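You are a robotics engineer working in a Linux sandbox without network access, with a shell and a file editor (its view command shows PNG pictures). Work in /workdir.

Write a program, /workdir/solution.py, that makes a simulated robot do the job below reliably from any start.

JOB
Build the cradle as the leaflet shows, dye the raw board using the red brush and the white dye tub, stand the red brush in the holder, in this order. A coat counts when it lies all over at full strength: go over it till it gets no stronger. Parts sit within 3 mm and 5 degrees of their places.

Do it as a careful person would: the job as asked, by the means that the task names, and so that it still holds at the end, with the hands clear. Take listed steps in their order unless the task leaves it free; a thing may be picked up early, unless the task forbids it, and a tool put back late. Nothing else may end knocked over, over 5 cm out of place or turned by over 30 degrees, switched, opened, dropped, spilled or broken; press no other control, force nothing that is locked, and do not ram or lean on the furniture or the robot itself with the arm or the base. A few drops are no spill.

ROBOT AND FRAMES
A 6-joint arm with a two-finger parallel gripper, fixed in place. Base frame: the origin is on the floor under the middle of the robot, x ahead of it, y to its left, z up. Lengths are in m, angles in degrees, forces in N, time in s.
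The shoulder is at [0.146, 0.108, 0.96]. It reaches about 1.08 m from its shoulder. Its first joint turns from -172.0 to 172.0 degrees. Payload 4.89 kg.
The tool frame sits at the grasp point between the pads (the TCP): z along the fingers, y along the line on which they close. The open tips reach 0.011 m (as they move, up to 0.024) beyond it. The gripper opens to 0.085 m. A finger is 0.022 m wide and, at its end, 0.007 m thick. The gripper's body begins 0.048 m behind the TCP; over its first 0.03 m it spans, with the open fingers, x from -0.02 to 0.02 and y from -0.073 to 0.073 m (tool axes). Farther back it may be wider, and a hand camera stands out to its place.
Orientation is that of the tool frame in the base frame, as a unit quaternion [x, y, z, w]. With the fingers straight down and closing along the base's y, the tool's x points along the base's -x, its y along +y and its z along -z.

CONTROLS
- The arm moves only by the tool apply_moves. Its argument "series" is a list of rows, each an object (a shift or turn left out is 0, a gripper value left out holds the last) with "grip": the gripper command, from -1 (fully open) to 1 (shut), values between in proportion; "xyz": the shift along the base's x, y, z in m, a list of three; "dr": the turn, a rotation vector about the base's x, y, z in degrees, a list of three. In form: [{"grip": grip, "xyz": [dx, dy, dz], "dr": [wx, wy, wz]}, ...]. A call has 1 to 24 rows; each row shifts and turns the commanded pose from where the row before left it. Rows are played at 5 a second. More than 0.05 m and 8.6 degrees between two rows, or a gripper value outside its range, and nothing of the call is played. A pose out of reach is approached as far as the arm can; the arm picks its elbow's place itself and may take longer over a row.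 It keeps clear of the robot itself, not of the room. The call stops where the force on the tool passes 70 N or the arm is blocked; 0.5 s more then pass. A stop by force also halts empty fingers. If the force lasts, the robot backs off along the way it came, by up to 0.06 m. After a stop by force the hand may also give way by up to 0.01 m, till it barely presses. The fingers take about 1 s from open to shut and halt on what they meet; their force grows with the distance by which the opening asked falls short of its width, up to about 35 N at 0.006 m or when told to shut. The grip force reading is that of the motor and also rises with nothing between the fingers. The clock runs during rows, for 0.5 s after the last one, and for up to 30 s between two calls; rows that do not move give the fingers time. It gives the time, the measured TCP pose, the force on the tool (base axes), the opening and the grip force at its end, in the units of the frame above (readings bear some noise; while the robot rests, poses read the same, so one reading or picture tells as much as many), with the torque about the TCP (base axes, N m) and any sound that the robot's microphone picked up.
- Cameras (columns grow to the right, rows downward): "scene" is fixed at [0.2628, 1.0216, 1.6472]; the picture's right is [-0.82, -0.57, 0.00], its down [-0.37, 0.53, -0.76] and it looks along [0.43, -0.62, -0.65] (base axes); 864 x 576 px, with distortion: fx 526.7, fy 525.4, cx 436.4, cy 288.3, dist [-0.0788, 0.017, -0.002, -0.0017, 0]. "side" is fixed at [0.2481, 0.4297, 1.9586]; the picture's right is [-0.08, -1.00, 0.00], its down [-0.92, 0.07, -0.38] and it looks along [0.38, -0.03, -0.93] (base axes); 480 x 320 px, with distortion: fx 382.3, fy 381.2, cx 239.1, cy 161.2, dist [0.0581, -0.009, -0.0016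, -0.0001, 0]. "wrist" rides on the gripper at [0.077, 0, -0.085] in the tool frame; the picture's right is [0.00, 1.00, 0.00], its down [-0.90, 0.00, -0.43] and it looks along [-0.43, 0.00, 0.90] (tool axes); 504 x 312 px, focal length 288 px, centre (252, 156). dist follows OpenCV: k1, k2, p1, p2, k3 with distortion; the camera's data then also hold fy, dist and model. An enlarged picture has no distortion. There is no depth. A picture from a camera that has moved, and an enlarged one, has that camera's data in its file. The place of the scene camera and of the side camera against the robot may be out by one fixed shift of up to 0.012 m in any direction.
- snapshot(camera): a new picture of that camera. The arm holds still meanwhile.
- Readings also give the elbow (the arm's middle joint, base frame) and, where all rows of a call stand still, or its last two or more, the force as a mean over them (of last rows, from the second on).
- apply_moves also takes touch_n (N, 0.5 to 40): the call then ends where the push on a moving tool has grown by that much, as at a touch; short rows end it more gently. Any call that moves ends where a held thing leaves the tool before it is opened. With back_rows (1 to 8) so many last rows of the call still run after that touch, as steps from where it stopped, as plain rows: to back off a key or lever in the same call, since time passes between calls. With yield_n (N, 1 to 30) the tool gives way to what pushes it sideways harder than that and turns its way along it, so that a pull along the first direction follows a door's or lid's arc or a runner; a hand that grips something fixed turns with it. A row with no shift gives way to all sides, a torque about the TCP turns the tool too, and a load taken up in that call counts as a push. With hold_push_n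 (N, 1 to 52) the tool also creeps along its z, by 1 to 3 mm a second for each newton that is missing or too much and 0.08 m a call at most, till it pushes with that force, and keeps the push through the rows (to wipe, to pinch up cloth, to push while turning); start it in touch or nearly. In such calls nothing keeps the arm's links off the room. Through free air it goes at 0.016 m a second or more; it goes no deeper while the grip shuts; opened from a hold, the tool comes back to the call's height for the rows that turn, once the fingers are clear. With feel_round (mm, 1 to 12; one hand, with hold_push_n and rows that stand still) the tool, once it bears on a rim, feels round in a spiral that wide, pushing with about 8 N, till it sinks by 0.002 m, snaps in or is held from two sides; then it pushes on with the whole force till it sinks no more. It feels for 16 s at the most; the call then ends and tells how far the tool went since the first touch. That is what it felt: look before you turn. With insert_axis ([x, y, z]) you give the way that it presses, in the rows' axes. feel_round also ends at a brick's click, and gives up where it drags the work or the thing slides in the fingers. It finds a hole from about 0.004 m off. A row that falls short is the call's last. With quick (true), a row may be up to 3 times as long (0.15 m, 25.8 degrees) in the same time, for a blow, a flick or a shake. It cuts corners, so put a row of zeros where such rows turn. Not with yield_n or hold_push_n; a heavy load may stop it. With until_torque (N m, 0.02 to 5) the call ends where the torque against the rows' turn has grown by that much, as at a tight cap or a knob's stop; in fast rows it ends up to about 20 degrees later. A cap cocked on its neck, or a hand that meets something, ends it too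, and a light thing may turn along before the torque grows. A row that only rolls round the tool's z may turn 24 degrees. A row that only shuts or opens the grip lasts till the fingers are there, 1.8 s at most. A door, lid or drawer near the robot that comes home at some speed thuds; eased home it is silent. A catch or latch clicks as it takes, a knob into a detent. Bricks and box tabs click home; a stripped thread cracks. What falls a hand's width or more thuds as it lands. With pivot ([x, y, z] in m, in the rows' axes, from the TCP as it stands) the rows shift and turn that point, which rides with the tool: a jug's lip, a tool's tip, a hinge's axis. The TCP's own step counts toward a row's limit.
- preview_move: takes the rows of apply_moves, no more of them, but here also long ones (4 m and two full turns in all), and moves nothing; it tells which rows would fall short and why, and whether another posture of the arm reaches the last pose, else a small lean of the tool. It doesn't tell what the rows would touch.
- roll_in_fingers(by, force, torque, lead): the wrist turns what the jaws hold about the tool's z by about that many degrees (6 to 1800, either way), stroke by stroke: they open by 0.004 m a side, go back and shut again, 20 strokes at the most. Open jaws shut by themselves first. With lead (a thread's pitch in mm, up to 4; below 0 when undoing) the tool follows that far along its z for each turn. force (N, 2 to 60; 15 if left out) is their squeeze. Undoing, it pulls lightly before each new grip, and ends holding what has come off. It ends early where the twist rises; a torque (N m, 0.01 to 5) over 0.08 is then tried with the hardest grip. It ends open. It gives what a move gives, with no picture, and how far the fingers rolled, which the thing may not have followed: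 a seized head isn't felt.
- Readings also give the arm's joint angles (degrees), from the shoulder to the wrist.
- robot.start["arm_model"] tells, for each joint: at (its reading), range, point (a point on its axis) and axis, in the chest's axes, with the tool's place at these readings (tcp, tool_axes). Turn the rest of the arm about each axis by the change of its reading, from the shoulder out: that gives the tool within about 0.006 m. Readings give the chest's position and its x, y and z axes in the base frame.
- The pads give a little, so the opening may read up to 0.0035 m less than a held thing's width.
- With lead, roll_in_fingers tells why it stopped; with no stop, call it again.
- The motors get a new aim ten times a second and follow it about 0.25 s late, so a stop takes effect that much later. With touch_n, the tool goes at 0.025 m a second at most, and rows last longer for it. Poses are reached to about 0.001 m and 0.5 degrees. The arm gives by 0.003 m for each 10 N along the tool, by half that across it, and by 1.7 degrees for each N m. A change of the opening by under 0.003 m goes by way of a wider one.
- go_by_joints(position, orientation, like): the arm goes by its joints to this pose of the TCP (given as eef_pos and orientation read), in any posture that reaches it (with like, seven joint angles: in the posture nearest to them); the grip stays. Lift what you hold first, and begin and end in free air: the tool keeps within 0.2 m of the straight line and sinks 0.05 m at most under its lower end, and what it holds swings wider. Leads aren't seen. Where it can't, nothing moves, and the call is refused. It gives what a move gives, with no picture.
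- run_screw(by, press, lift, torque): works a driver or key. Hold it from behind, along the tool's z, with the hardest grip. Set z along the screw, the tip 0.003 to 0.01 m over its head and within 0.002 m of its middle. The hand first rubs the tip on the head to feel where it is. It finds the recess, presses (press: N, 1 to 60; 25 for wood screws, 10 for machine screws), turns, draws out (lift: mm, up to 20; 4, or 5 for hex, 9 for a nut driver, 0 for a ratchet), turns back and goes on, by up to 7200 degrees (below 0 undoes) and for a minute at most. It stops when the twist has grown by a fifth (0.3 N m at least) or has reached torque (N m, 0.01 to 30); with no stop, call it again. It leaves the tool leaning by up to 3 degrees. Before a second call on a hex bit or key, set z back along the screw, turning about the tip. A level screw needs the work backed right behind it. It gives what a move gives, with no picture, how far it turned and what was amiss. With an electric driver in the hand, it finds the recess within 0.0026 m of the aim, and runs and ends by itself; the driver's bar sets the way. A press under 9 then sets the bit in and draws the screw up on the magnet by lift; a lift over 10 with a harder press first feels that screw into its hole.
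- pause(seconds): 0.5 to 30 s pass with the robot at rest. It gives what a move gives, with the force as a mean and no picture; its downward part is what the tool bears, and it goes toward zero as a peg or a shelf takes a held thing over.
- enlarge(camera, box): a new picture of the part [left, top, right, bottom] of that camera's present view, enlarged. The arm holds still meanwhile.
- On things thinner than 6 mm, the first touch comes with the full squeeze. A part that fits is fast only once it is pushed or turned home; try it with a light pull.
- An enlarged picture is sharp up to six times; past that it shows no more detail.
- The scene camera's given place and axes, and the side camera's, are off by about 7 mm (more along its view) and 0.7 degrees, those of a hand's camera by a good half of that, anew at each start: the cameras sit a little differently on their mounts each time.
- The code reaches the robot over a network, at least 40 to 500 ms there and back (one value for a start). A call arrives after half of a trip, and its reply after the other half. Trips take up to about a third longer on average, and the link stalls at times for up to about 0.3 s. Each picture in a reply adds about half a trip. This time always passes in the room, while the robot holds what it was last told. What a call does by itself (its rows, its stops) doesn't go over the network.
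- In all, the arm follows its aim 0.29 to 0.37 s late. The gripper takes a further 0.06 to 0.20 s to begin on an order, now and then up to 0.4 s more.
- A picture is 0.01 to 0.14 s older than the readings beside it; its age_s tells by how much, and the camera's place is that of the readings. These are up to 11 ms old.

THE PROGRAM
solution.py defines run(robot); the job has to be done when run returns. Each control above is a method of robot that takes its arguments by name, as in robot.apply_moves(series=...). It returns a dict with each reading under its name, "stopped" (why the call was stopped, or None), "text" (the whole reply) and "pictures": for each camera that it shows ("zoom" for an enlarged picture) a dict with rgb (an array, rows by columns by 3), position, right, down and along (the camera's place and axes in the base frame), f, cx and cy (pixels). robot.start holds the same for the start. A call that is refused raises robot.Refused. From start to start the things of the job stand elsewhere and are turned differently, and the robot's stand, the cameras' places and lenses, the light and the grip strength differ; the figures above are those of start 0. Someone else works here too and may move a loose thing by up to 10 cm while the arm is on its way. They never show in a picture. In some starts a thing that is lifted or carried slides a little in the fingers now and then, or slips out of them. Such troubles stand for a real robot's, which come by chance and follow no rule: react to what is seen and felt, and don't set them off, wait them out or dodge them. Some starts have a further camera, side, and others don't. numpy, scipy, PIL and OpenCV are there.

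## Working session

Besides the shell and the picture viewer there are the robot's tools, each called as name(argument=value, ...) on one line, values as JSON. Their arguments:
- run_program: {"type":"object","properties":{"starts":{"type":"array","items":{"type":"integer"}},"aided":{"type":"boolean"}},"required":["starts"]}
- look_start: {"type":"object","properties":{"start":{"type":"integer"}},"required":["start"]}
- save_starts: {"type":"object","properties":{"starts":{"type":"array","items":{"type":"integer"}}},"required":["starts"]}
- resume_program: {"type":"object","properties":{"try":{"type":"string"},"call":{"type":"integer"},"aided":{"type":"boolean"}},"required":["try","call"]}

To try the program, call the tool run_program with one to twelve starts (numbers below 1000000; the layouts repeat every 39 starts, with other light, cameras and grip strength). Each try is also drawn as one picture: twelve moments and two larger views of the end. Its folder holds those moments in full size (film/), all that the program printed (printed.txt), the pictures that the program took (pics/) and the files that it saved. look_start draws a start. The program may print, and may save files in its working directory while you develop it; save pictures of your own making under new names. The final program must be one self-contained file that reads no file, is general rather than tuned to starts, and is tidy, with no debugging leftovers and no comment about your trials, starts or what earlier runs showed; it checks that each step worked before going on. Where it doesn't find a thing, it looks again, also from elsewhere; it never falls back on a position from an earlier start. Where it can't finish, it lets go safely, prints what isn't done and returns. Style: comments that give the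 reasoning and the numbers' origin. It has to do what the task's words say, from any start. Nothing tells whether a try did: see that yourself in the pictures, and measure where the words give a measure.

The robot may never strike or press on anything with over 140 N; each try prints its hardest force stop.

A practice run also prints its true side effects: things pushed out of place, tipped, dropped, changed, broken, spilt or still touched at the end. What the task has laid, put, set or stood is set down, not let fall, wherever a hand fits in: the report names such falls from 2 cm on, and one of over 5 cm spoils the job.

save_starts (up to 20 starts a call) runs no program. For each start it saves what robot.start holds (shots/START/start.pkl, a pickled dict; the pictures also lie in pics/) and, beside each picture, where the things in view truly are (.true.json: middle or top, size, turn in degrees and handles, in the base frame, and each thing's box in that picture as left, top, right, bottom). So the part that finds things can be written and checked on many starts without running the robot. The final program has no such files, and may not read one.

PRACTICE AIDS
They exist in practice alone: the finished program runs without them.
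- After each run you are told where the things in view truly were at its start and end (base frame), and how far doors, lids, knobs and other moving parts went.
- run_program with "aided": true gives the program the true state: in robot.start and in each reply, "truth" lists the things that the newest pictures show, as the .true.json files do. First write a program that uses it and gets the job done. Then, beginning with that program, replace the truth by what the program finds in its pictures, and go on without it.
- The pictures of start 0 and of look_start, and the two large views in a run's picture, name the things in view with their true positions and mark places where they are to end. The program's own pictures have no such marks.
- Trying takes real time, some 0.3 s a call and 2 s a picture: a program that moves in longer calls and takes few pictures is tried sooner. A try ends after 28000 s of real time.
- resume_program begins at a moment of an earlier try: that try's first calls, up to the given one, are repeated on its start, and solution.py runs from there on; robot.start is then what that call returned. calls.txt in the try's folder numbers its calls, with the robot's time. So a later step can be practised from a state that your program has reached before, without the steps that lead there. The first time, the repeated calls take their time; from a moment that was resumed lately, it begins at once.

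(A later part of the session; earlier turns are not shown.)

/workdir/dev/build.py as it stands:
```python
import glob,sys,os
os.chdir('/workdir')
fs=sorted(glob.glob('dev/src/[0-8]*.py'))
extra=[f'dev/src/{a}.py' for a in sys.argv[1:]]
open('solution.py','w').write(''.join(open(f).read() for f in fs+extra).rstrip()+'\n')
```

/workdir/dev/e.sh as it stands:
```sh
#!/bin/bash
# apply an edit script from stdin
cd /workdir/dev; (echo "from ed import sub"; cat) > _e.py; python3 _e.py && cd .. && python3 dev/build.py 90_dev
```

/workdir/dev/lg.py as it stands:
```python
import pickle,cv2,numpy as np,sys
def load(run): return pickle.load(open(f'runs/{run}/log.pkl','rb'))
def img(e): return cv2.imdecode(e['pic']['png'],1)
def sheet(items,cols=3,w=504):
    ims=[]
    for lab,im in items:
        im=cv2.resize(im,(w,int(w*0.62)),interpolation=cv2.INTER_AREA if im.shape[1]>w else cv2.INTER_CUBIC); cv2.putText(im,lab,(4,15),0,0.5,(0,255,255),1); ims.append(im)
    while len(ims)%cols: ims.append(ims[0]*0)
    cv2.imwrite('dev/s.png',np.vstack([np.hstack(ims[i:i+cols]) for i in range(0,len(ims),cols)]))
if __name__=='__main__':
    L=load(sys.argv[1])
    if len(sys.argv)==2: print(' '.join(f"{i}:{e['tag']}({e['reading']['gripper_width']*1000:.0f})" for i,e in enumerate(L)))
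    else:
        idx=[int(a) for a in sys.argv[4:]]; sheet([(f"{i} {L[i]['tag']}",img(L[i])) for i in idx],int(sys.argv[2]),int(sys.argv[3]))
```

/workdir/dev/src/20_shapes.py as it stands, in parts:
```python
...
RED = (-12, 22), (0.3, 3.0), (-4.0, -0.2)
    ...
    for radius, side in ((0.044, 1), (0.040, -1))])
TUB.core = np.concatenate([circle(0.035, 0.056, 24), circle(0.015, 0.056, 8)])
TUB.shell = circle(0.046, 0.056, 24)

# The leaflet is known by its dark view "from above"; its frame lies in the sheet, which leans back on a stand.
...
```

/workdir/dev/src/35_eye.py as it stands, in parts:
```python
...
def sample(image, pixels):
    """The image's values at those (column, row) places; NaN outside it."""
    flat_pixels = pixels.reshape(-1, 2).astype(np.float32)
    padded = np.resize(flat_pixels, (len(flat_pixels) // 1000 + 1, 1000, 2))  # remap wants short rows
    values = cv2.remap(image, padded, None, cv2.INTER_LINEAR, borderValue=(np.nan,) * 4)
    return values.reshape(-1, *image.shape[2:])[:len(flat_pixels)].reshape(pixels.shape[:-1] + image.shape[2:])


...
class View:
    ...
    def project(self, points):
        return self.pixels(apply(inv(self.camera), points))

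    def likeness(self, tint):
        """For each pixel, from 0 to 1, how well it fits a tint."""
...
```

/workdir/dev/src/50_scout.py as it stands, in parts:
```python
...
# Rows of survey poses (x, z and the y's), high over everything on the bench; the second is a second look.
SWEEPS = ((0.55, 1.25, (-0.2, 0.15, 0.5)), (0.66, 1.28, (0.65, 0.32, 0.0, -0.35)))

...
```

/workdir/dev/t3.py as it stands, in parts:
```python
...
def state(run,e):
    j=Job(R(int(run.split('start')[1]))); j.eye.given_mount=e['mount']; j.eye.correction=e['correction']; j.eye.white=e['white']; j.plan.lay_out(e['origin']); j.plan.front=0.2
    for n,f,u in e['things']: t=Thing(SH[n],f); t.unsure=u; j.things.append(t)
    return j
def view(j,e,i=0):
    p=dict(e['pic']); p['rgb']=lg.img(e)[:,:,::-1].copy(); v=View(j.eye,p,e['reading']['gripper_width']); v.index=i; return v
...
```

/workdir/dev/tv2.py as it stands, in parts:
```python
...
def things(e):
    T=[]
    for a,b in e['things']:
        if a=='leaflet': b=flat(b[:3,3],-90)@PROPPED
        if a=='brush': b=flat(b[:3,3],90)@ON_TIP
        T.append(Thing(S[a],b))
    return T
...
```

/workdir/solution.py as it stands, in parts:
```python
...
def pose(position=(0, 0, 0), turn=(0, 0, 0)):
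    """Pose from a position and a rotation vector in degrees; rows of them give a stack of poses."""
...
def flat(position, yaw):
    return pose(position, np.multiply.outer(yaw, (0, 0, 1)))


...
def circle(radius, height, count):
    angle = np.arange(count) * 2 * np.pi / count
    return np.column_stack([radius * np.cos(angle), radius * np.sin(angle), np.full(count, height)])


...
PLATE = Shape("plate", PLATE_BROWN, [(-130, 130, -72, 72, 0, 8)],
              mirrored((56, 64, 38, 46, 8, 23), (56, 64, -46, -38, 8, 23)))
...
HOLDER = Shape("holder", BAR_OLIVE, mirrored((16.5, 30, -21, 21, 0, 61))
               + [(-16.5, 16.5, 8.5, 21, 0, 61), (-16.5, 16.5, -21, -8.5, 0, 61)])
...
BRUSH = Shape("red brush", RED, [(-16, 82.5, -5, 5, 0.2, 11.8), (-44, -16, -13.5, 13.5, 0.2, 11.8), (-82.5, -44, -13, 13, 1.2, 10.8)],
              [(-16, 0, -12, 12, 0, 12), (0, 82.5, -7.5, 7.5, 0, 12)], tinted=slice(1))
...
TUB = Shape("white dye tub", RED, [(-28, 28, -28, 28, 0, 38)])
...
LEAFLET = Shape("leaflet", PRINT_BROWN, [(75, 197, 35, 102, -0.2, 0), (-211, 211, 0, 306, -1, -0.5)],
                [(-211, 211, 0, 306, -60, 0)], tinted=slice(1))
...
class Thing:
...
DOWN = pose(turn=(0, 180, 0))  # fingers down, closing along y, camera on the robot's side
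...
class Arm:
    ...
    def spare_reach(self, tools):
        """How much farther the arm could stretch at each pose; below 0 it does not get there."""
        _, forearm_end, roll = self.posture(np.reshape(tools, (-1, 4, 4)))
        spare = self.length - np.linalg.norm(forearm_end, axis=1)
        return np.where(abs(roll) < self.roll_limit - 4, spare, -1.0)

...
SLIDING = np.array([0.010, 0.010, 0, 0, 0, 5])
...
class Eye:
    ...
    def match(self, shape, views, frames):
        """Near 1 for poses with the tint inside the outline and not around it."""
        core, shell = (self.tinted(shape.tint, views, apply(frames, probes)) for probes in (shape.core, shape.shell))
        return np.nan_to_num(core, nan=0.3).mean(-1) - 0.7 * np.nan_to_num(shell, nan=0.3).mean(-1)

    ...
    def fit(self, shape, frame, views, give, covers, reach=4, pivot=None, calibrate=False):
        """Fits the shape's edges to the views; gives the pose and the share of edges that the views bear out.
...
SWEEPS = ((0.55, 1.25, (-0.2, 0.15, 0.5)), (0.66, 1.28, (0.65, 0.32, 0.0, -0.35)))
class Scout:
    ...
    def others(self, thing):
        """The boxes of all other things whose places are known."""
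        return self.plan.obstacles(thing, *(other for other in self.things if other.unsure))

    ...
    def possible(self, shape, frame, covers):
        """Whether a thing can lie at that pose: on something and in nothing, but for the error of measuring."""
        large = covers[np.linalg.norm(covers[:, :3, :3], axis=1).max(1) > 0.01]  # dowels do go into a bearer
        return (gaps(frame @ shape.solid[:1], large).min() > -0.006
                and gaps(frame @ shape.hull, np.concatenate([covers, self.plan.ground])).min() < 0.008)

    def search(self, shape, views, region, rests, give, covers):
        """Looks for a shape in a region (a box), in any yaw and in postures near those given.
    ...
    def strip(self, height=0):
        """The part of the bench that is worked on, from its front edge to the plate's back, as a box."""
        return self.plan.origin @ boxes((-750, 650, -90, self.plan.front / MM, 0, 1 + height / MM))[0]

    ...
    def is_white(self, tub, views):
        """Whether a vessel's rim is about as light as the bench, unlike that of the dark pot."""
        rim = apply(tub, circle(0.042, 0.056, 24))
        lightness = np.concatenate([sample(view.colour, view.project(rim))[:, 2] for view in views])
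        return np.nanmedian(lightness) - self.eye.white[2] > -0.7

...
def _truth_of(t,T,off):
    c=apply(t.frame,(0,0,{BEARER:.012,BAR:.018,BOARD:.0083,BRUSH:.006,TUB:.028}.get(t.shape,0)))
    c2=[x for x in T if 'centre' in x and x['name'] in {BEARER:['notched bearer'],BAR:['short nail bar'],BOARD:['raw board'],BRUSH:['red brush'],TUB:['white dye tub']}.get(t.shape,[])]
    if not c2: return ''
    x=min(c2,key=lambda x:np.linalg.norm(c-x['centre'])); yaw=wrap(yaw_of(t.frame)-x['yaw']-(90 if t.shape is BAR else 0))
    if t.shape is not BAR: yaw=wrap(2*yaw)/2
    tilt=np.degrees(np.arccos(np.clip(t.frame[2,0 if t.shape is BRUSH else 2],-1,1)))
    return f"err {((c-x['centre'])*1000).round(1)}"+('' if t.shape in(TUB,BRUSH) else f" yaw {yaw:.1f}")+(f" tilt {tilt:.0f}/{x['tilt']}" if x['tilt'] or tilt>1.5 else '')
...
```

View /workdir/dev/s.png

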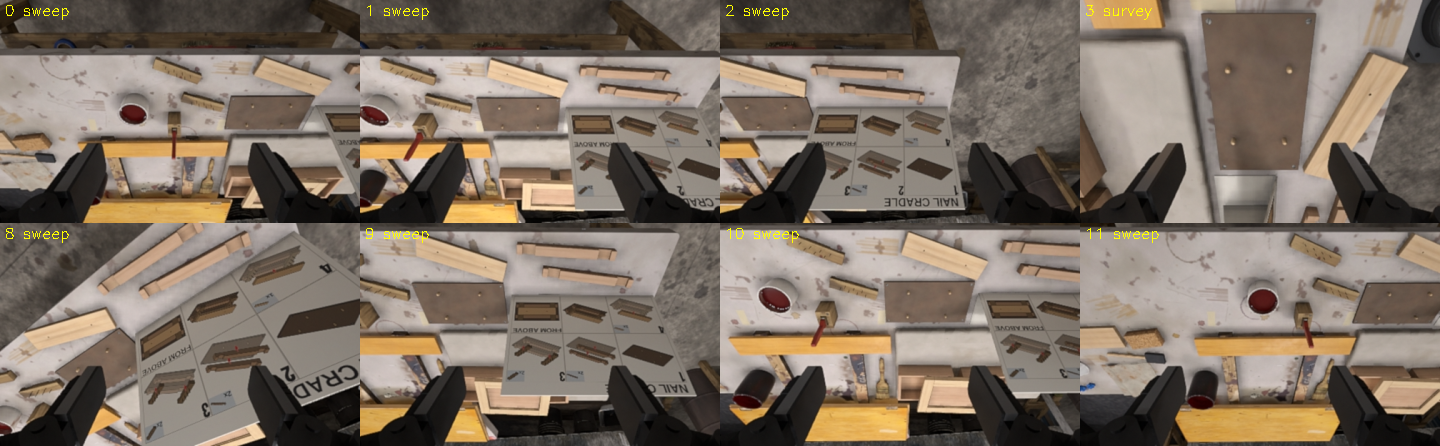

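```bash
cd /workdir; python3 dev/build.py 90_dev; cat > dev/t10.py <<'EOF'
import sys; sys.path[:0]=['.','dev']
from t3 import *
from solution import _truth_of
import glob
L=lg.load('023_start16')
for i in (7,8,9): print(i,L[i]['reading']['eef_pos'],L[i]['reading']['orientation'],L[i]['reading']['stopped'],{k:v for k,v in L[i]['reading'].items() if 'joint' in k})
for d in sorted(glob.glob('runs/02[123]_*')):
    run=d[5:]; L=lg.load(run); e=L[min(8,len(L)-1)]; j=state(run,e); V=[view(j,L[k],k) for k in range(8)]
    x=[x for k in range(3) for x in L[k]['truth'] if 'white dye' in x['name']][0]
    j.things[:]=[t for t in j.things if t.shape in(PLATE,LEAFLET,HOLDER,BRUSH)]; cov=j.others(None)
    f=flat((*x['centre'][:2],j.plan.bench),0); m0=j.eye.match(TUB,V,f)
    for r in(6,3): f,b=j.eye.fit(TUB,f,V,SLIDING,cov,r)
    print(run,f'match {m0:.2f} {j.eye.match(TUB,V,f):.2f} borne {b:.2f}',_truth_of(Thing(TUB,f),[x],0),j.is_white(f,V),j.possible(TUB,f,cov),round(float(j.search(TUB,V,j.strip(),[np.eye(4)],SLIDING,cov)[0]),2))
EOF
python3 -W ignore dev/t10.py; grep -n "" runs/023_start16/calls.txt | sed -n 14,22p | cut -c1-200
```

```text
7 [0.8873, 0.1365, 1.0039] [0.706, 0.706, 0.02, 0.044] None {'joint angles': [0.8, 47.9, 0.0, 43.4, 96.5, 92.0, 90.7], "joints allow a turn about the tool's z of": [80.0, -260.0]}
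8 [0.7468, 0.4492, 1.1747] [0.302, 0.949, -0.009, 0.088] None {'joint angles': [26.1, 56.8, 0.0, 1.1, 64.5, 97.7, 60.9], "joints allow a turn about the tool's z of": [110.0, -230.0]}
9 [0.6592, 0.3211, 1.279] [-0.002, 0.992, -0.002, 0.13] None {'joint angles': [18.6, 19.9, 0.0, 50.9, 84.9, 94.9, 17.8], "joints allow a turn about the tool's z of": [150.0, -190.0]}
021_start1 match 0.83 0.86 borne 0.72 err [-0.3  2.  -0.4] True True 1.56
021_start12 match 0.93 0.90 borne 0.81 err [1.8 0.  0.5] True True 1.68
021_start4 match 0.37 0.45 borne 0.59 err [-0.2  3.6 -0.5] True True 1.02
021_start5 match 0.42 0.47 borne 0.55 err [1.4 0.1 0.3] True True 1.02
021_start6 match 0.73 0.72 borne 0.64 err [ 0.1  0.9 -0.1] True True 1.34
021_start7 match 0.73 0.77 borne 0.69 err [-0.5  1.4  0. ] True True 1.46
021_start8 match 0.68 0.69 borne 0.64 err [ 0.2  1.2 -0.6] True True 1.34
022_start10 match 0.48 0.52 borne 0.72 err [-1.7  1.6 -0.4] True True 1.22
022_start13 match 0.85 0.91 borne 0.61 err [-1.6  0.1  0.3] True True 1.55
022_start14 match 0.78 0.81 borne 0.67 err [-0.6  2.3  0.3] True True 1.5
022_start5 match 0.42 0.47 borne 0.58 err [1.7 0.9 0.2] True True 1.02
022_start6 match 0.73 0.72 borne 0.64 err [-0.1  1.  -0. ] True True 1.37
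022_start9 match 0.78 0.76 borne 0.73 err [ 0.5  1.6 -0.6] True True 1.52
023_start12 match 0.90 0.90 borne 0.82 err [1.9 0.2 0.4] True True 1.69
023_start15 match 0.66 0.65 borne 0.67 err [ 0.6  2.1 -0.1] True True 1.3
023_start16 match 0.83 0.74 borne 0.48 err [ 2.  -1.1 -0.1] True True 0.0
023_start17 match 0.69 0.74 borne 0.66 err [-1.1  0.8  0.6] True True 1.38
023_start18 match 0.85 0.91 borne 0.67 err [-1.4  1.1  0.7] True True 1.57
023_start19 match 0.56 0.55 borne 0.52 err [-0.5 -0.1 -0.5] True True 1.06
023_start20 match 0.67 0.71 borne 0.71 err [-1.1  0.6 -0.1] True True 1.42
14:14 35.0 s snapshot
15:15 37.2 s apply_moves
16:16 37.3 s snapshot
17:17 43.4 s apply_moves
18:18 43.5 s snapshot
19:19 46.2 s apply_moves
20:20 46.2 s snapshot
21:21 49.5 s apply_moves
22:22 49.5 s snapshot
```

```bash
cd /workdir; cat > dev/t10.py <<'EOF'
import sys; sys.path[:0]=['.','dev']
from t3 import *
from solution import _truth_of
import glob
D=[]
for d in sorted(glob.glob('runs/02[123]_*')):
    run=d[5:]; L=lg.load(run); e=L[min(8,len(L)-1)]; j=state(run,e); V=[view(j,L[k],k) for k in range(8)]
    x=[x for k in range(3) for x in L[k]['truth'] if 'white dye' in x['name']][0]
    f=flat((*x['centre'][:2],j.plan.bench),0); row=[]
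    for r,z in((.035,.056),(.03,.05),(.027,.047),(.022,.044)):
        TUB.core=np.concatenate([circle(r,z,24),circle(.012,z,8)])
        row.append([j.eye.match(TUB,V,f),j.eye.match(TUB,V[:3],f),j.eye.match(TUB,V,pose((0.012,0,0))@f)])
    D.append(row)
D=np.array(D); print(D.min(0).round(2),np.median(D,0).round(2))
for x,z,ys in SWEEPS+((0.62,1.22,(0.55,0.3,0,-0.3)),):
    print(x,z,[(y,j.arm.spare_reach(pose((x,y,z),(0,-15,0))@DOWN).round(3)[0]) for y in ys])
print([round(float(pickle.load(open(f'shots/{n}/start.pkl','rb'))['chest position'][2]),3) for n in range(25)])
EOF
python3 -W ignore dev/t10.py
```

```text
[[0.37 0.37 0.25]
 [0.48 0.43 0.34]
 [0.44 0.38 0.37]
 [0.44 0.35 0.41]] [[0.73 0.74 0.41]
 [0.82 0.9  0.58]
 [0.84 0.9  0.67]
 [0.84 0.94 0.72]]
0.55 1.25 [(-0.2, np.float64(0.201)), (0.15, np.float64(0.216)), (0.5, np.float64(0.075))]
0.66 1.28 [(0.65, np.float64(-0.091)), (0.32, np.float64(0.079)), (0.0, np.float64(0.14)), (-0.35, np.float64(0.065))]
0.62 1.22 [(0.55, np.float64(0.028)), (0.3, np.float64(0.154)), (0, np.float64(0.212)), (-0.3, np.float64(0.151))]
[0.96, 0.96, 0.96, 0.96, 0.96, 0.96, 0.96, 0.96, 0.96, 0.96, 0.96, 0.96, 0.96, 0.96, 0.96, 0.96, 0.96, 0.96, 0.96, 0.96, 0.96, 0.96, 0.96, 0.96, 0.96]
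```

```bash
cd /workdir; cat > dev/t10.py <<'EOF'
import sys; sys.path[:0]=['.','dev']
from t3 import *
ims=[]
for run in ('021_start4','021_start5','022_start10','023_start19','023_start16'):
    L=lg.load(run); e=L[min(8,len(L)-1)]; j=state(run,e); V=[view(j,L[k],k) for k in range(8)]
    x=[x for k in range(3) for x in L[k]['truth'] if 'white dye' in x['name']][0]
    c=np.array([*x['centre'][:2],0.84]); o=[]
    for v in V:
        p=v.project(c+circle(0.008,0,8)); col=sample(v.colour,p)-j.eye.white
        if np.isfinite(col).all():
            r,y,l=col.mean(0); o.append(f"{v.index}:h{np.degrees(np.arctan2(y,r)):.0f} s{np.hypot(r,y):.2f} l{l:.1f} L{sample(v.likeness(RED),p).mean():.1f}")
            ims.append((f'{run[4:]} {v.index}',cv2.getRectSubPix(lg.img(L[v.index]),(110,68),tuple(map(float,p.mean(0))))))
    print(run,o)
lg.sheet(ims,7,190)
EOF
python3 -W ignore dev/t10.py
```

```text
021_start4 ['0:h-11 s0.27 l-0.4 L0.5', '1:h2 s1.02 l-1.4 L1.0']
021_start5 ['0:h-4 s0.53 l-0.9 L1.0', '1:h2 s1.05 l-1.4 L1.0', '5:h-68 s0.06 l0.0 L0.0', '7:h1 s1.40 l-1.7 L1.0']
022_start10 ['0:h-134 s0.07 l0.3 L0.0', '1:h2 s1.05 l-1.4 L1.0', '2:h2 s0.96 l-1.3 L1.0', '5:h-3 s0.47 l-0.8 L0.7', '7:h0 s0.99 l-1.3 L1.0']
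023_start19 ['0:h1 s0.95 l-1.3 L1.0', '1:h1 s0.86 l-1.3 L1.0', '2:h2 s0.94 l-1.3 L1.0', '5:h1 s1.00 l-1.4 L1.0', '7:h-1 s0.72 l-1.1 L0.9']
023_start16 ['0:h2 s1.06 l-1.4 L1.0', '1:h1 s0.97 l-1.3 L1.0']
```

View /workdir/dev/s.png

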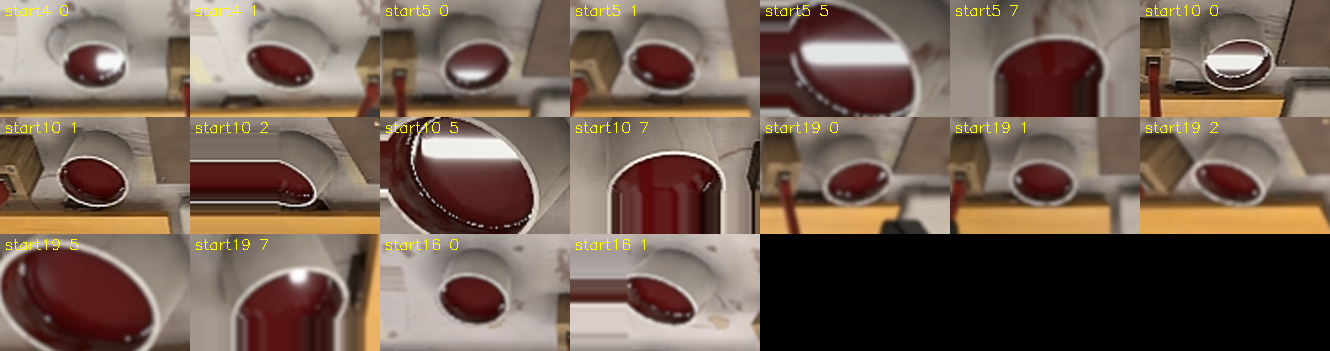

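```bash
cd /workdir; dev/e.sh <<'EOF'
sub('20','''TUB.core = np.concatenate([circle(0.035, 0.056, 24), circle(0.015, 0.056, 8)])
TUB.shell = circle(0.046, 0.056, 24)
''','''TUB.core = np.concatenate([circle(0.030, 0.050, 24), circle(0.012, 0.050, 8)])
TUB.shell = circle(0.046, 0.056, 24)
TUB.enough = 0.33  # the rim's outer edge hardly shows against the white bench
''')
sub('50','''(0.66, 1.28, (0.65, 0.32, 0.0, -0.35)))''','''(0.62, 1.22, (0.55, 0.27, -0.03, -0.33)))''')
EOF
awk '/t=375.1/,/t=713/' runs/023_start20/printed.txt | sed 's/  */ /g' | cut -c1-130; awk '/t=1072/,/t=1138/' runs/023_start15/printed.txt | sed 's/  */ /g' | cut -c1-130;  head -1 runs/023_start15/printed.txt
```

```text
take bearer t=375.1 cost 4.7 roll 0 w 0.024 at [70. -0. -6.] z [ 0.01 -0.5 -0.87]
 sight #31/1 q0.91 bearer err [ 0.1 -1. -1.3] yaw -0.3 tilt 180/90
 sight #32/1 q0.90 bearer err [-0.2 -1.2 -1.3] yaw -0.2 tilt 180/90
 hold #33 q0.86 moved [ 0.1 -0. -0.3] [-0.1 0.1 -0.4] bearer err [-0.3 -0.8 -1. ] yaw 0.1 tilt 180/90
 hold #34 q0.89 moved [-0.5 -0.1 -1.4] [ 0.1 -0.1 0. ] bearer err [-0.3 -0.1 -1. ] yaw 81.2 tilt 90/90
 pressed left -1.3 off [0.3 0.6] F [ 0.6 -0.6 2.9]
 seat True left -1.3 F [ 0.6 -0.6 2.9]
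 sight #35/1 q0.75 bearer err [-0.4 -0.4 -0.1] yaw 7.8 tilt 90/90
take bearer t=466.4 cost 1.2 roll 0 w 0.024 at [ 7. 0. 29.] z [ 0.01 -0.87 -0.5 ]
 sight #36/1 q0.82 bearer err [-0.7 -0.6 -0.1] yaw 7.1 tilt 90/90
 sight #37/1 q0.74 bearer err [-0.6 1.2 -0.1] yaw 7.4 tilt 90/90
 hold #38 q0.72 moved [-0.8 -0.7 0.1] [ 0. 0.2 -0.1] bearer err [-1.1 0.2 -0.7] yaw 43.6 tilt 90/90
 hold #39 q0.73 moved [1.7 0.1 0.2] [ 0. -0.8 -0.1] bearer err [-0.2 -0.4 0. ] yaw -0.1 tilt 1/90
 pressed left 13.4 off [ 0.1 -0.3] F [-0.8 0.4 4.7]
 felt False at [-2.9 -3.4 -0.5] in 69s F [ 0.3 -0.3 0.4]
 seat False left 12.9 F [ 0.3 -0.3 0.4]
 hold #40 q0.77 moved [0.6 0.1 0.2] [ 0. -0.1 0.1] bearer err [-0.8 -1.5 -0.4] yaw -0.4 tilt 0/90
 pressed left 13.0 off [-0. 0.4] F [0.4 2.8 6.1]
 felt False at [-3.1 -3.2 0.1] in 66s F [0.2 0.8 3.2]
 seat False left 13.1 F [0.2 0.8 3.2]
Setback: the bearer would not go into its place
DROP bearer [ 79. 119. 58.] t 688.6
Setback: it slipped out of the fingers
find_again bearer [0.687 0.225 0.848] # 41
 found q0.59 [0.672 0.244 0.828] bearer err [ 0.2 -0.6 -0.8] yaw 0.4 tilt 89/90
take bearer t=713.8 cost 4.0 roll 0 w 0.023 at [54. 17. 11.] z [-0.15 -0.48 -0.87]
take board t=1072.6 cost 0.5 roll 0 w 0.056 at [-0. 0. 22.] z [-0. 0. -1.]
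 sight #97/1 q0.92 board err [0.4 1.3 0.2] yaw -0.2
 sight #98/1 q0.94 board err [-0.1 1.1 0.2] yaw -0.3
 hold #99 q0.99 moved [ 0.1 -0.2 -0.4] [-0. -0.1 -0. ] board err [-0.2 1.5 -0.5] yaw -0.2
 hold #100 q0.89 moved [-0. -0.1 -0.2] [-0. 0.1 -0. ] board err [ 0.2 1.3 -0.8] yaw 0.1 tilt 0/1
 pressed left -0.5 off [-2.7 -0. ] F [ 1.4 -1.4 4.1]
 seat True left -0.5 F [ 1.4 -1.4 4.1]
 sight #101/1 q0.93 board err [0.5 1.9 0.2] yaw -0.2
 sight #103/2 q0.89 board err [0.3 1.6 0.2] yaw -0.2
take board t=1138.9 cost 0.0 roll 0 w 0.056 at [-0. 0. 13.] z [-0. 0. -1.]
survey [0.8558 0.1915 0.7999] 89.98 cam [1.5 2.5 2.3] [ 0.48 -0.57  0.03] front 0.205 
```

```bash
cd /workdir; wc -l dev/src/*.py; cat dev/src/10_geometry.py dev/src/20_shapes.py
```

```text
   103 dev/src/10_geometry.py
   116 dev/src/20_shapes.py
   149 dev/src/30_arm.py
   249 dev/src/35_eye.py
   255 dev/src/40_plan.py
   247 dev/src/50_scout.py
   193 dev/src/60_hand.py
   244 dev/src/70_job.py
    13 dev/src/80_run.py
   171 dev/src/90_aided.py
    58 dev/src/90_dev.py
    14 dev/src/91_track.py
     9 dev/src/92_wander.py
    29 dev/src/93_brush.py
     8 dev/src/94_lane.py
    13 dev/src/95_offset.py
    34 dev/src/96_drop.py
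  1905 total
import functools
import itertools

import cv2
import numpy as np
from scipy.spatial.transform import Rotation

MM = 0.001
inv = np.linalg.inv


class Trouble(Exception):
    """A step did not work; the text says which and how."""


class Lost(Trouble):
    """The thing that was held is no longer in the fingers."""


# ---------------------------------------------------------------- geometry
# A pose is a 4 x 4 matrix. A box is the 4 x 4 matrix that maps the cube [-1, 1]^3 onto it,
# so that `pose @ boxes` moves boxes.

def pose(position=(0, 0, 0), turn=(0, 0, 0)):
    """Pose from a position and a rotation vector in degrees; rows of them give a stack of poses."""
    result = np.zeros(np.broadcast_shapes(np.shape(position), np.shape(turn))[:-1] + (4, 4))
    result[..., :3, :3] = Rotation.from_rotvec(turn, degrees=True).as_matrix()
    result[..., :3, 3] = position
    result[..., 3, 3] = 1
    return result


def flat(position, yaw):
    return pose(position, np.multiply.outer(yaw, (0, 0, 1)))


def raised(frame, height):
    return pose((0, 0, height)) @ frame


def apply(frame, points):
    moved = np.atleast_2d(points) @ np.swapaxes(frame[..., :3, :3], -1, -2) + frame[..., None, :3, 3]
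    return moved if np.ndim(points) > 1 else moved[..., 0, :]


def turn_of(frame):
    return Rotation.from_matrix(frame[:3, :3]).as_rotvec(degrees=True)


def yaw_of(frame):
    return np.degrees(np.arctan2(frame[1, 0], frame[0, 0]))


def wrap(angle):
    return (angle + 180) % 360 - 180


def unit(vectors):
    return vectors / np.maximum(np.linalg.norm(vectors, axis=-1, keepdims=True), 1e-12)


def boxes(*spans):
    """Boxes from spans (x0, x1, y0, y1, z0, z1) in mm."""
    spans = np.reshape(spans, (-1, 3, 2)) * MM
    result = np.tile(np.eye(4), (len(spans), 1, 1))
    result[:, range(3), range(3)] = abs(spans[:, :, 1] - spans[:, :, 0]) / 2
    result[:, :3, 3] = spans.mean(axis=2)
    return result


def gaps(these, those):
    """For each of these boxes a lower bound of its distance to all of those (separating axes)."""
    apart = those[None, :, :3, 3] - these[:, None, :3, 3]
    extent = abs(these[:, :3, :3]).sum(2)[:, None] + abs(those[:, :3, :3]).sum(2)[None]
    gap = (abs(apart) - extent).max(2)
    i, j = np.nonzero(gap < 0.04)  # farther pairs need no closer test
    a, b = these[i, :3, :3], those[j, :3, :3]
    edges_a, edges_b = a.transpose(0, 2, 1), b.transpose(0, 2, 1)
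    crossed = np.cross(edges_a[:, :, None], edges_b[:, None]).reshape(-1, 9, 3)
    axes = unit(np.concatenate([edges_a, edges_b, crossed], axis=1))
    along = abs(axes @ apart[i, j, :, None])[..., 0] - abs(axes @ a).sum(2) - abs(axes @ b).sum(2)
    along[np.linalg.norm(axes, axis=2) < 0.5] = -np.inf  # parallel edges give no axis
    gap[i, j] = np.maximum(gap[i, j], along.max(1))
    return gap.min(1)


def blocked(eye, points, solid):
    """Which points are hidden from the eye by one of the boxes."""
    to_cube = inv(solid)
    origin = apply(to_cube, eye)
    ray = np.einsum("bij,nj->nbi", to_cube[:, :3, :3], points - eye) + 1e-12
    one, other = (-1 - origin) / ray, (1 - origin) / ray
    enter, leave = np.minimum(one, other).max(2), np.maximum(one, other).min(2)
    return ((enter < np.minimum(leave, 1)) & (leave > 0)).any(1)


def swollen(solid, by):
    """The boxes, larger by that much on every side."""
    result = solid.copy()
    result[:, :3, :3] *= 1 + by / np.linalg.norm(solid[:, :3, :3], axis=1, keepdims=True)
    return result


# ---------------------------------------------------------------- the things
# Sizes were measured in calibrated pictures. A tint gives the ranges of hue (degrees), saturation and
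# lightness of a material against the bench's white (see View); shading hardly changes the hue.
PLATE_BROWN = (33, 52), (0.11, 0.23), (-1.5, -0.35)
BEARER_PINK = (41, 53), (0.18, 0.6), (-2.0, 0.4)
BOARD_YELLOW = (55, 72), (0.17, 0.75), (-1.3, 0.4)  # raw or dyed
BAR_OLIVE = (53, 70), (0.21, 0.48), (-1.9, -0.12)
PRINT_BROWN = (35, 70), (0.10, 0.55), (-2.5, -0.5)
RED = (-12, 22), (0.3, 3.0), (-4.0, -0.2)
FILLET = 0.001  # all edges are rounded by about this radius


def inside(points, solid):
    return (abs(apply(inv(solid), points)) < 1).all(2).any(0)


def edges_of(solid, spacing):
    """Points on the outer edges of a union of boxes, with the normals and the widths of the two faces at each."""
    found = []
    for box, along, a, b in itertools.product(solid, range(3), (-1, 1), (-1, 1)):
        half, first, second = (box[:3, (along + k) % 3] for k in range(3))
        step = spacing if np.linalg.norm(half) > 0.03 else spacing / 2  # short edges are worth more
        count = max(int(2 * np.linalg.norm(half) / step), 1)
        for s in (np.arange(count) + 0.5) * 2 / count - 1:
            found.append([box[:3, 3] + s * half + a * first + b * second, unit(a * first), unit(b * second),
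                          2 * np.linalg.norm([second, first, half], axis=1)])
    point, one, other, _ = np.transpose(found, (1, 0, 2))
    seam = inside(point + 1e-4 * (one - other), solid) | inside(point + 1e-4 * (other - one), solid)
    return np.array(found)[~seam]


def circle(radius, height, count):
    angle = np.arange(count) * 2 * np.pi / count
    return np.column_stack([radius * np.cos(angle), radius * np.sin(angle), np.full(count, height)])


class Shape:
    """A kind of thing: origin in the middle of its foot, x along it, z up; spans in mm."""

    def __init__(self, name, tint, spans, extras=(), tinted=slice(None), spacing=0.005):
        self.name, self.tint = name, tint
        self.enough = 0.5  # the share of its edges that pictures must bear out; a true fit has about 0.8
        self.solid = boxes(*spans)
        self.hull = boxes(*spans, *extras)  # with pins and nails, which are too thin to outline
        self.edges = edges_of(self.solid, spacing)
        reach = abs(self.solid[:, :3, :3]).sum(2) + abs(self.solid[:, :3, 3])
        self.size = reach.max(0) * (2, 2, 1)
        self.middle = pose((0, 0, self.size[2] / 2))
        # The search by colour probes just inside and just outside the edges of what bears the tint.
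        probes = edges_of(self.solid[tinted], spacing)
        probes = probes[np.random.default_rng(0).permutation(len(probes))[:60]]
        outward = (probes[:, 1] + probes[:, 2]) * np.minimum(self.solid[0].diagonal()[:3], 0.003)
        self.core, self.shell = probes[:, 0] - outward, probes[:, 0] + 1.3 * outward
        self.core[::4] = (self.core[::4] + self.solid[tinted][:, :3, 3].mean(0)) / 2


def mirrored(*spans):
    return [(side * x0, side * x1, *rest) for x0, x1, *rest in spans for side in (-1, 1)]


PLATE = Shape("plate", PLATE_BROWN, [(-130, 130, -72, 72, 0, 8)],
              mirrored((56, 64, 38, 46, 8, 23), (56, 64, -46, -38, 8, 23)))
PLATE.hull = PLATE.hull[1:]  # its dowels alone: the planner counts the plate itself to the bench
BEARER = Shape("bearer", BEARER_PINK, [(-125, 125, -11.9, 11.9, 0, 15), (-79, 79, -11.9, 11.9, 15, 22.8)]
               + mirrored((110.7, 125, -11.9, 11.9, 15, 22.8)))
BAR = Shape("nail bar", BAR_OLIVE, [(-68, 68, -14.9, 14.9, 5, 18), (-29, 29, -14.9, 14.9, 0, 5)]
            + mirrored((55, 68, -14.9, 14.9, 0, 5)), [(-38, 38, -7, 7, 18, 36)])
NAILS = MM * np.array([(x, 6 if x % 24 == 0 else -6, z) for x in range(-36, 37, 12) for z in (23, 27, 31)])
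BOARD = Shape("board", BOARD_YELLOW, [(-111.8, 111.8, -27.9, 27.9, 0, 15.8)])
HOLDER = Shape("holder", BAR_OLIVE, mirrored((16.5, 30, -21, 21, 0, 61))
               + [(-16.5, 16.5, 8.5, 21, 0, 61), (-16.5, 16.5, -21, -8.5, 0, 61)])

# The brush lies flat in its own frame: handle, ferrule, bristles. The handle's outline is then widened to its profile.
BRUSH = Shape("red brush", RED, [(-16, 82.5, -5, 5, 0.2, 11.8), (-44, -16, -13.5, 13.5, 0.2, 11.8), (-82.5, -44, -13, 13, 1.2, 10.8)],
              [(-16, 0, -12, 12, 0, 12), (0, 82.5, -7.5, 7.5, 0, 12)], tinted=slice(1))
for _points in (BRUSH.edges[:, 0], BRUSH.core, BRUSH.shell):
    _points[:, 1] *= np.interp(_points[:, 0] / MM, (-15.9, -5, 10, 54, 82.5), (12, 12, 5.7, 7.7, 5.2), left=5) / 5
BRUSH.enough = 0.38  # it is rounder than its model
TIP = (-0.0825, 0, 0.006)
ON_TIP = pose(turn=(0, -90, 0)) @ pose(np.negative(TIP))  # the brush upright on its bristles
IN_HOLDER = flat((0, 0, 0.004), 90) @ ON_TIP

# The tub is round: it shows as a disc of dye, 40 mm in radius and 38 mm high, inside a white rim of 44 mm.
TUB = Shape("white dye tub", RED, [(-28, 28, -28, 28, 0, 38)])
TUB.hull = np.concatenate([TUB.solid, flat((0, 0, 0), np.arange(0, 360, 45)) @ boxes((40, 44, -18, 18, 0, 56))])
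TUB.edges = np.concatenate([
    np.stack([circle(radius, 0.056, 48), circle(0, 1, 48), circle(side, 0, 48), np.full((48, 3), 0.012)], axis=1)
    for radius, side in ((0.044, 1), (0.040, -1))])
TUB.core = np.concatenate([circle(0.030, 0.050, 24), circle(0.012, 0.050, 8)])
TUB.shell = circle(0.046, 0.056, 24)
TUB.enough = 0.33  # the rim's outer edge hardly shows against the white bench

# The leaflet is known by its dark view "from above"; its frame lies in the sheet, which leans back on a stand.
LEAFLET = Shape("leaflet", PRINT_BROWN, [(75, 197, 35, 102, -0.2, 0), (-211, 211, 0, 306, -1, -0.5)],
                [(-211, 211, 0, 306, -60, 0)], tinted=slice(1))
PROPPED = pose(turn=(75, 0, 0))


class Thing:
    def __init__(self, shape, frame):
        self.shape, self.frame = shape, frame
        self.unsure = False  # it may no longer be where it was last seen

    @property
    def place(self):
        return self.frame[:3, 3]

    @property
    def centre(self):
        return apply(self.frame, self.shape.middle[:3, 3])

    @property
    def hull(self):
        return self.frame @ self.shape.hull
```

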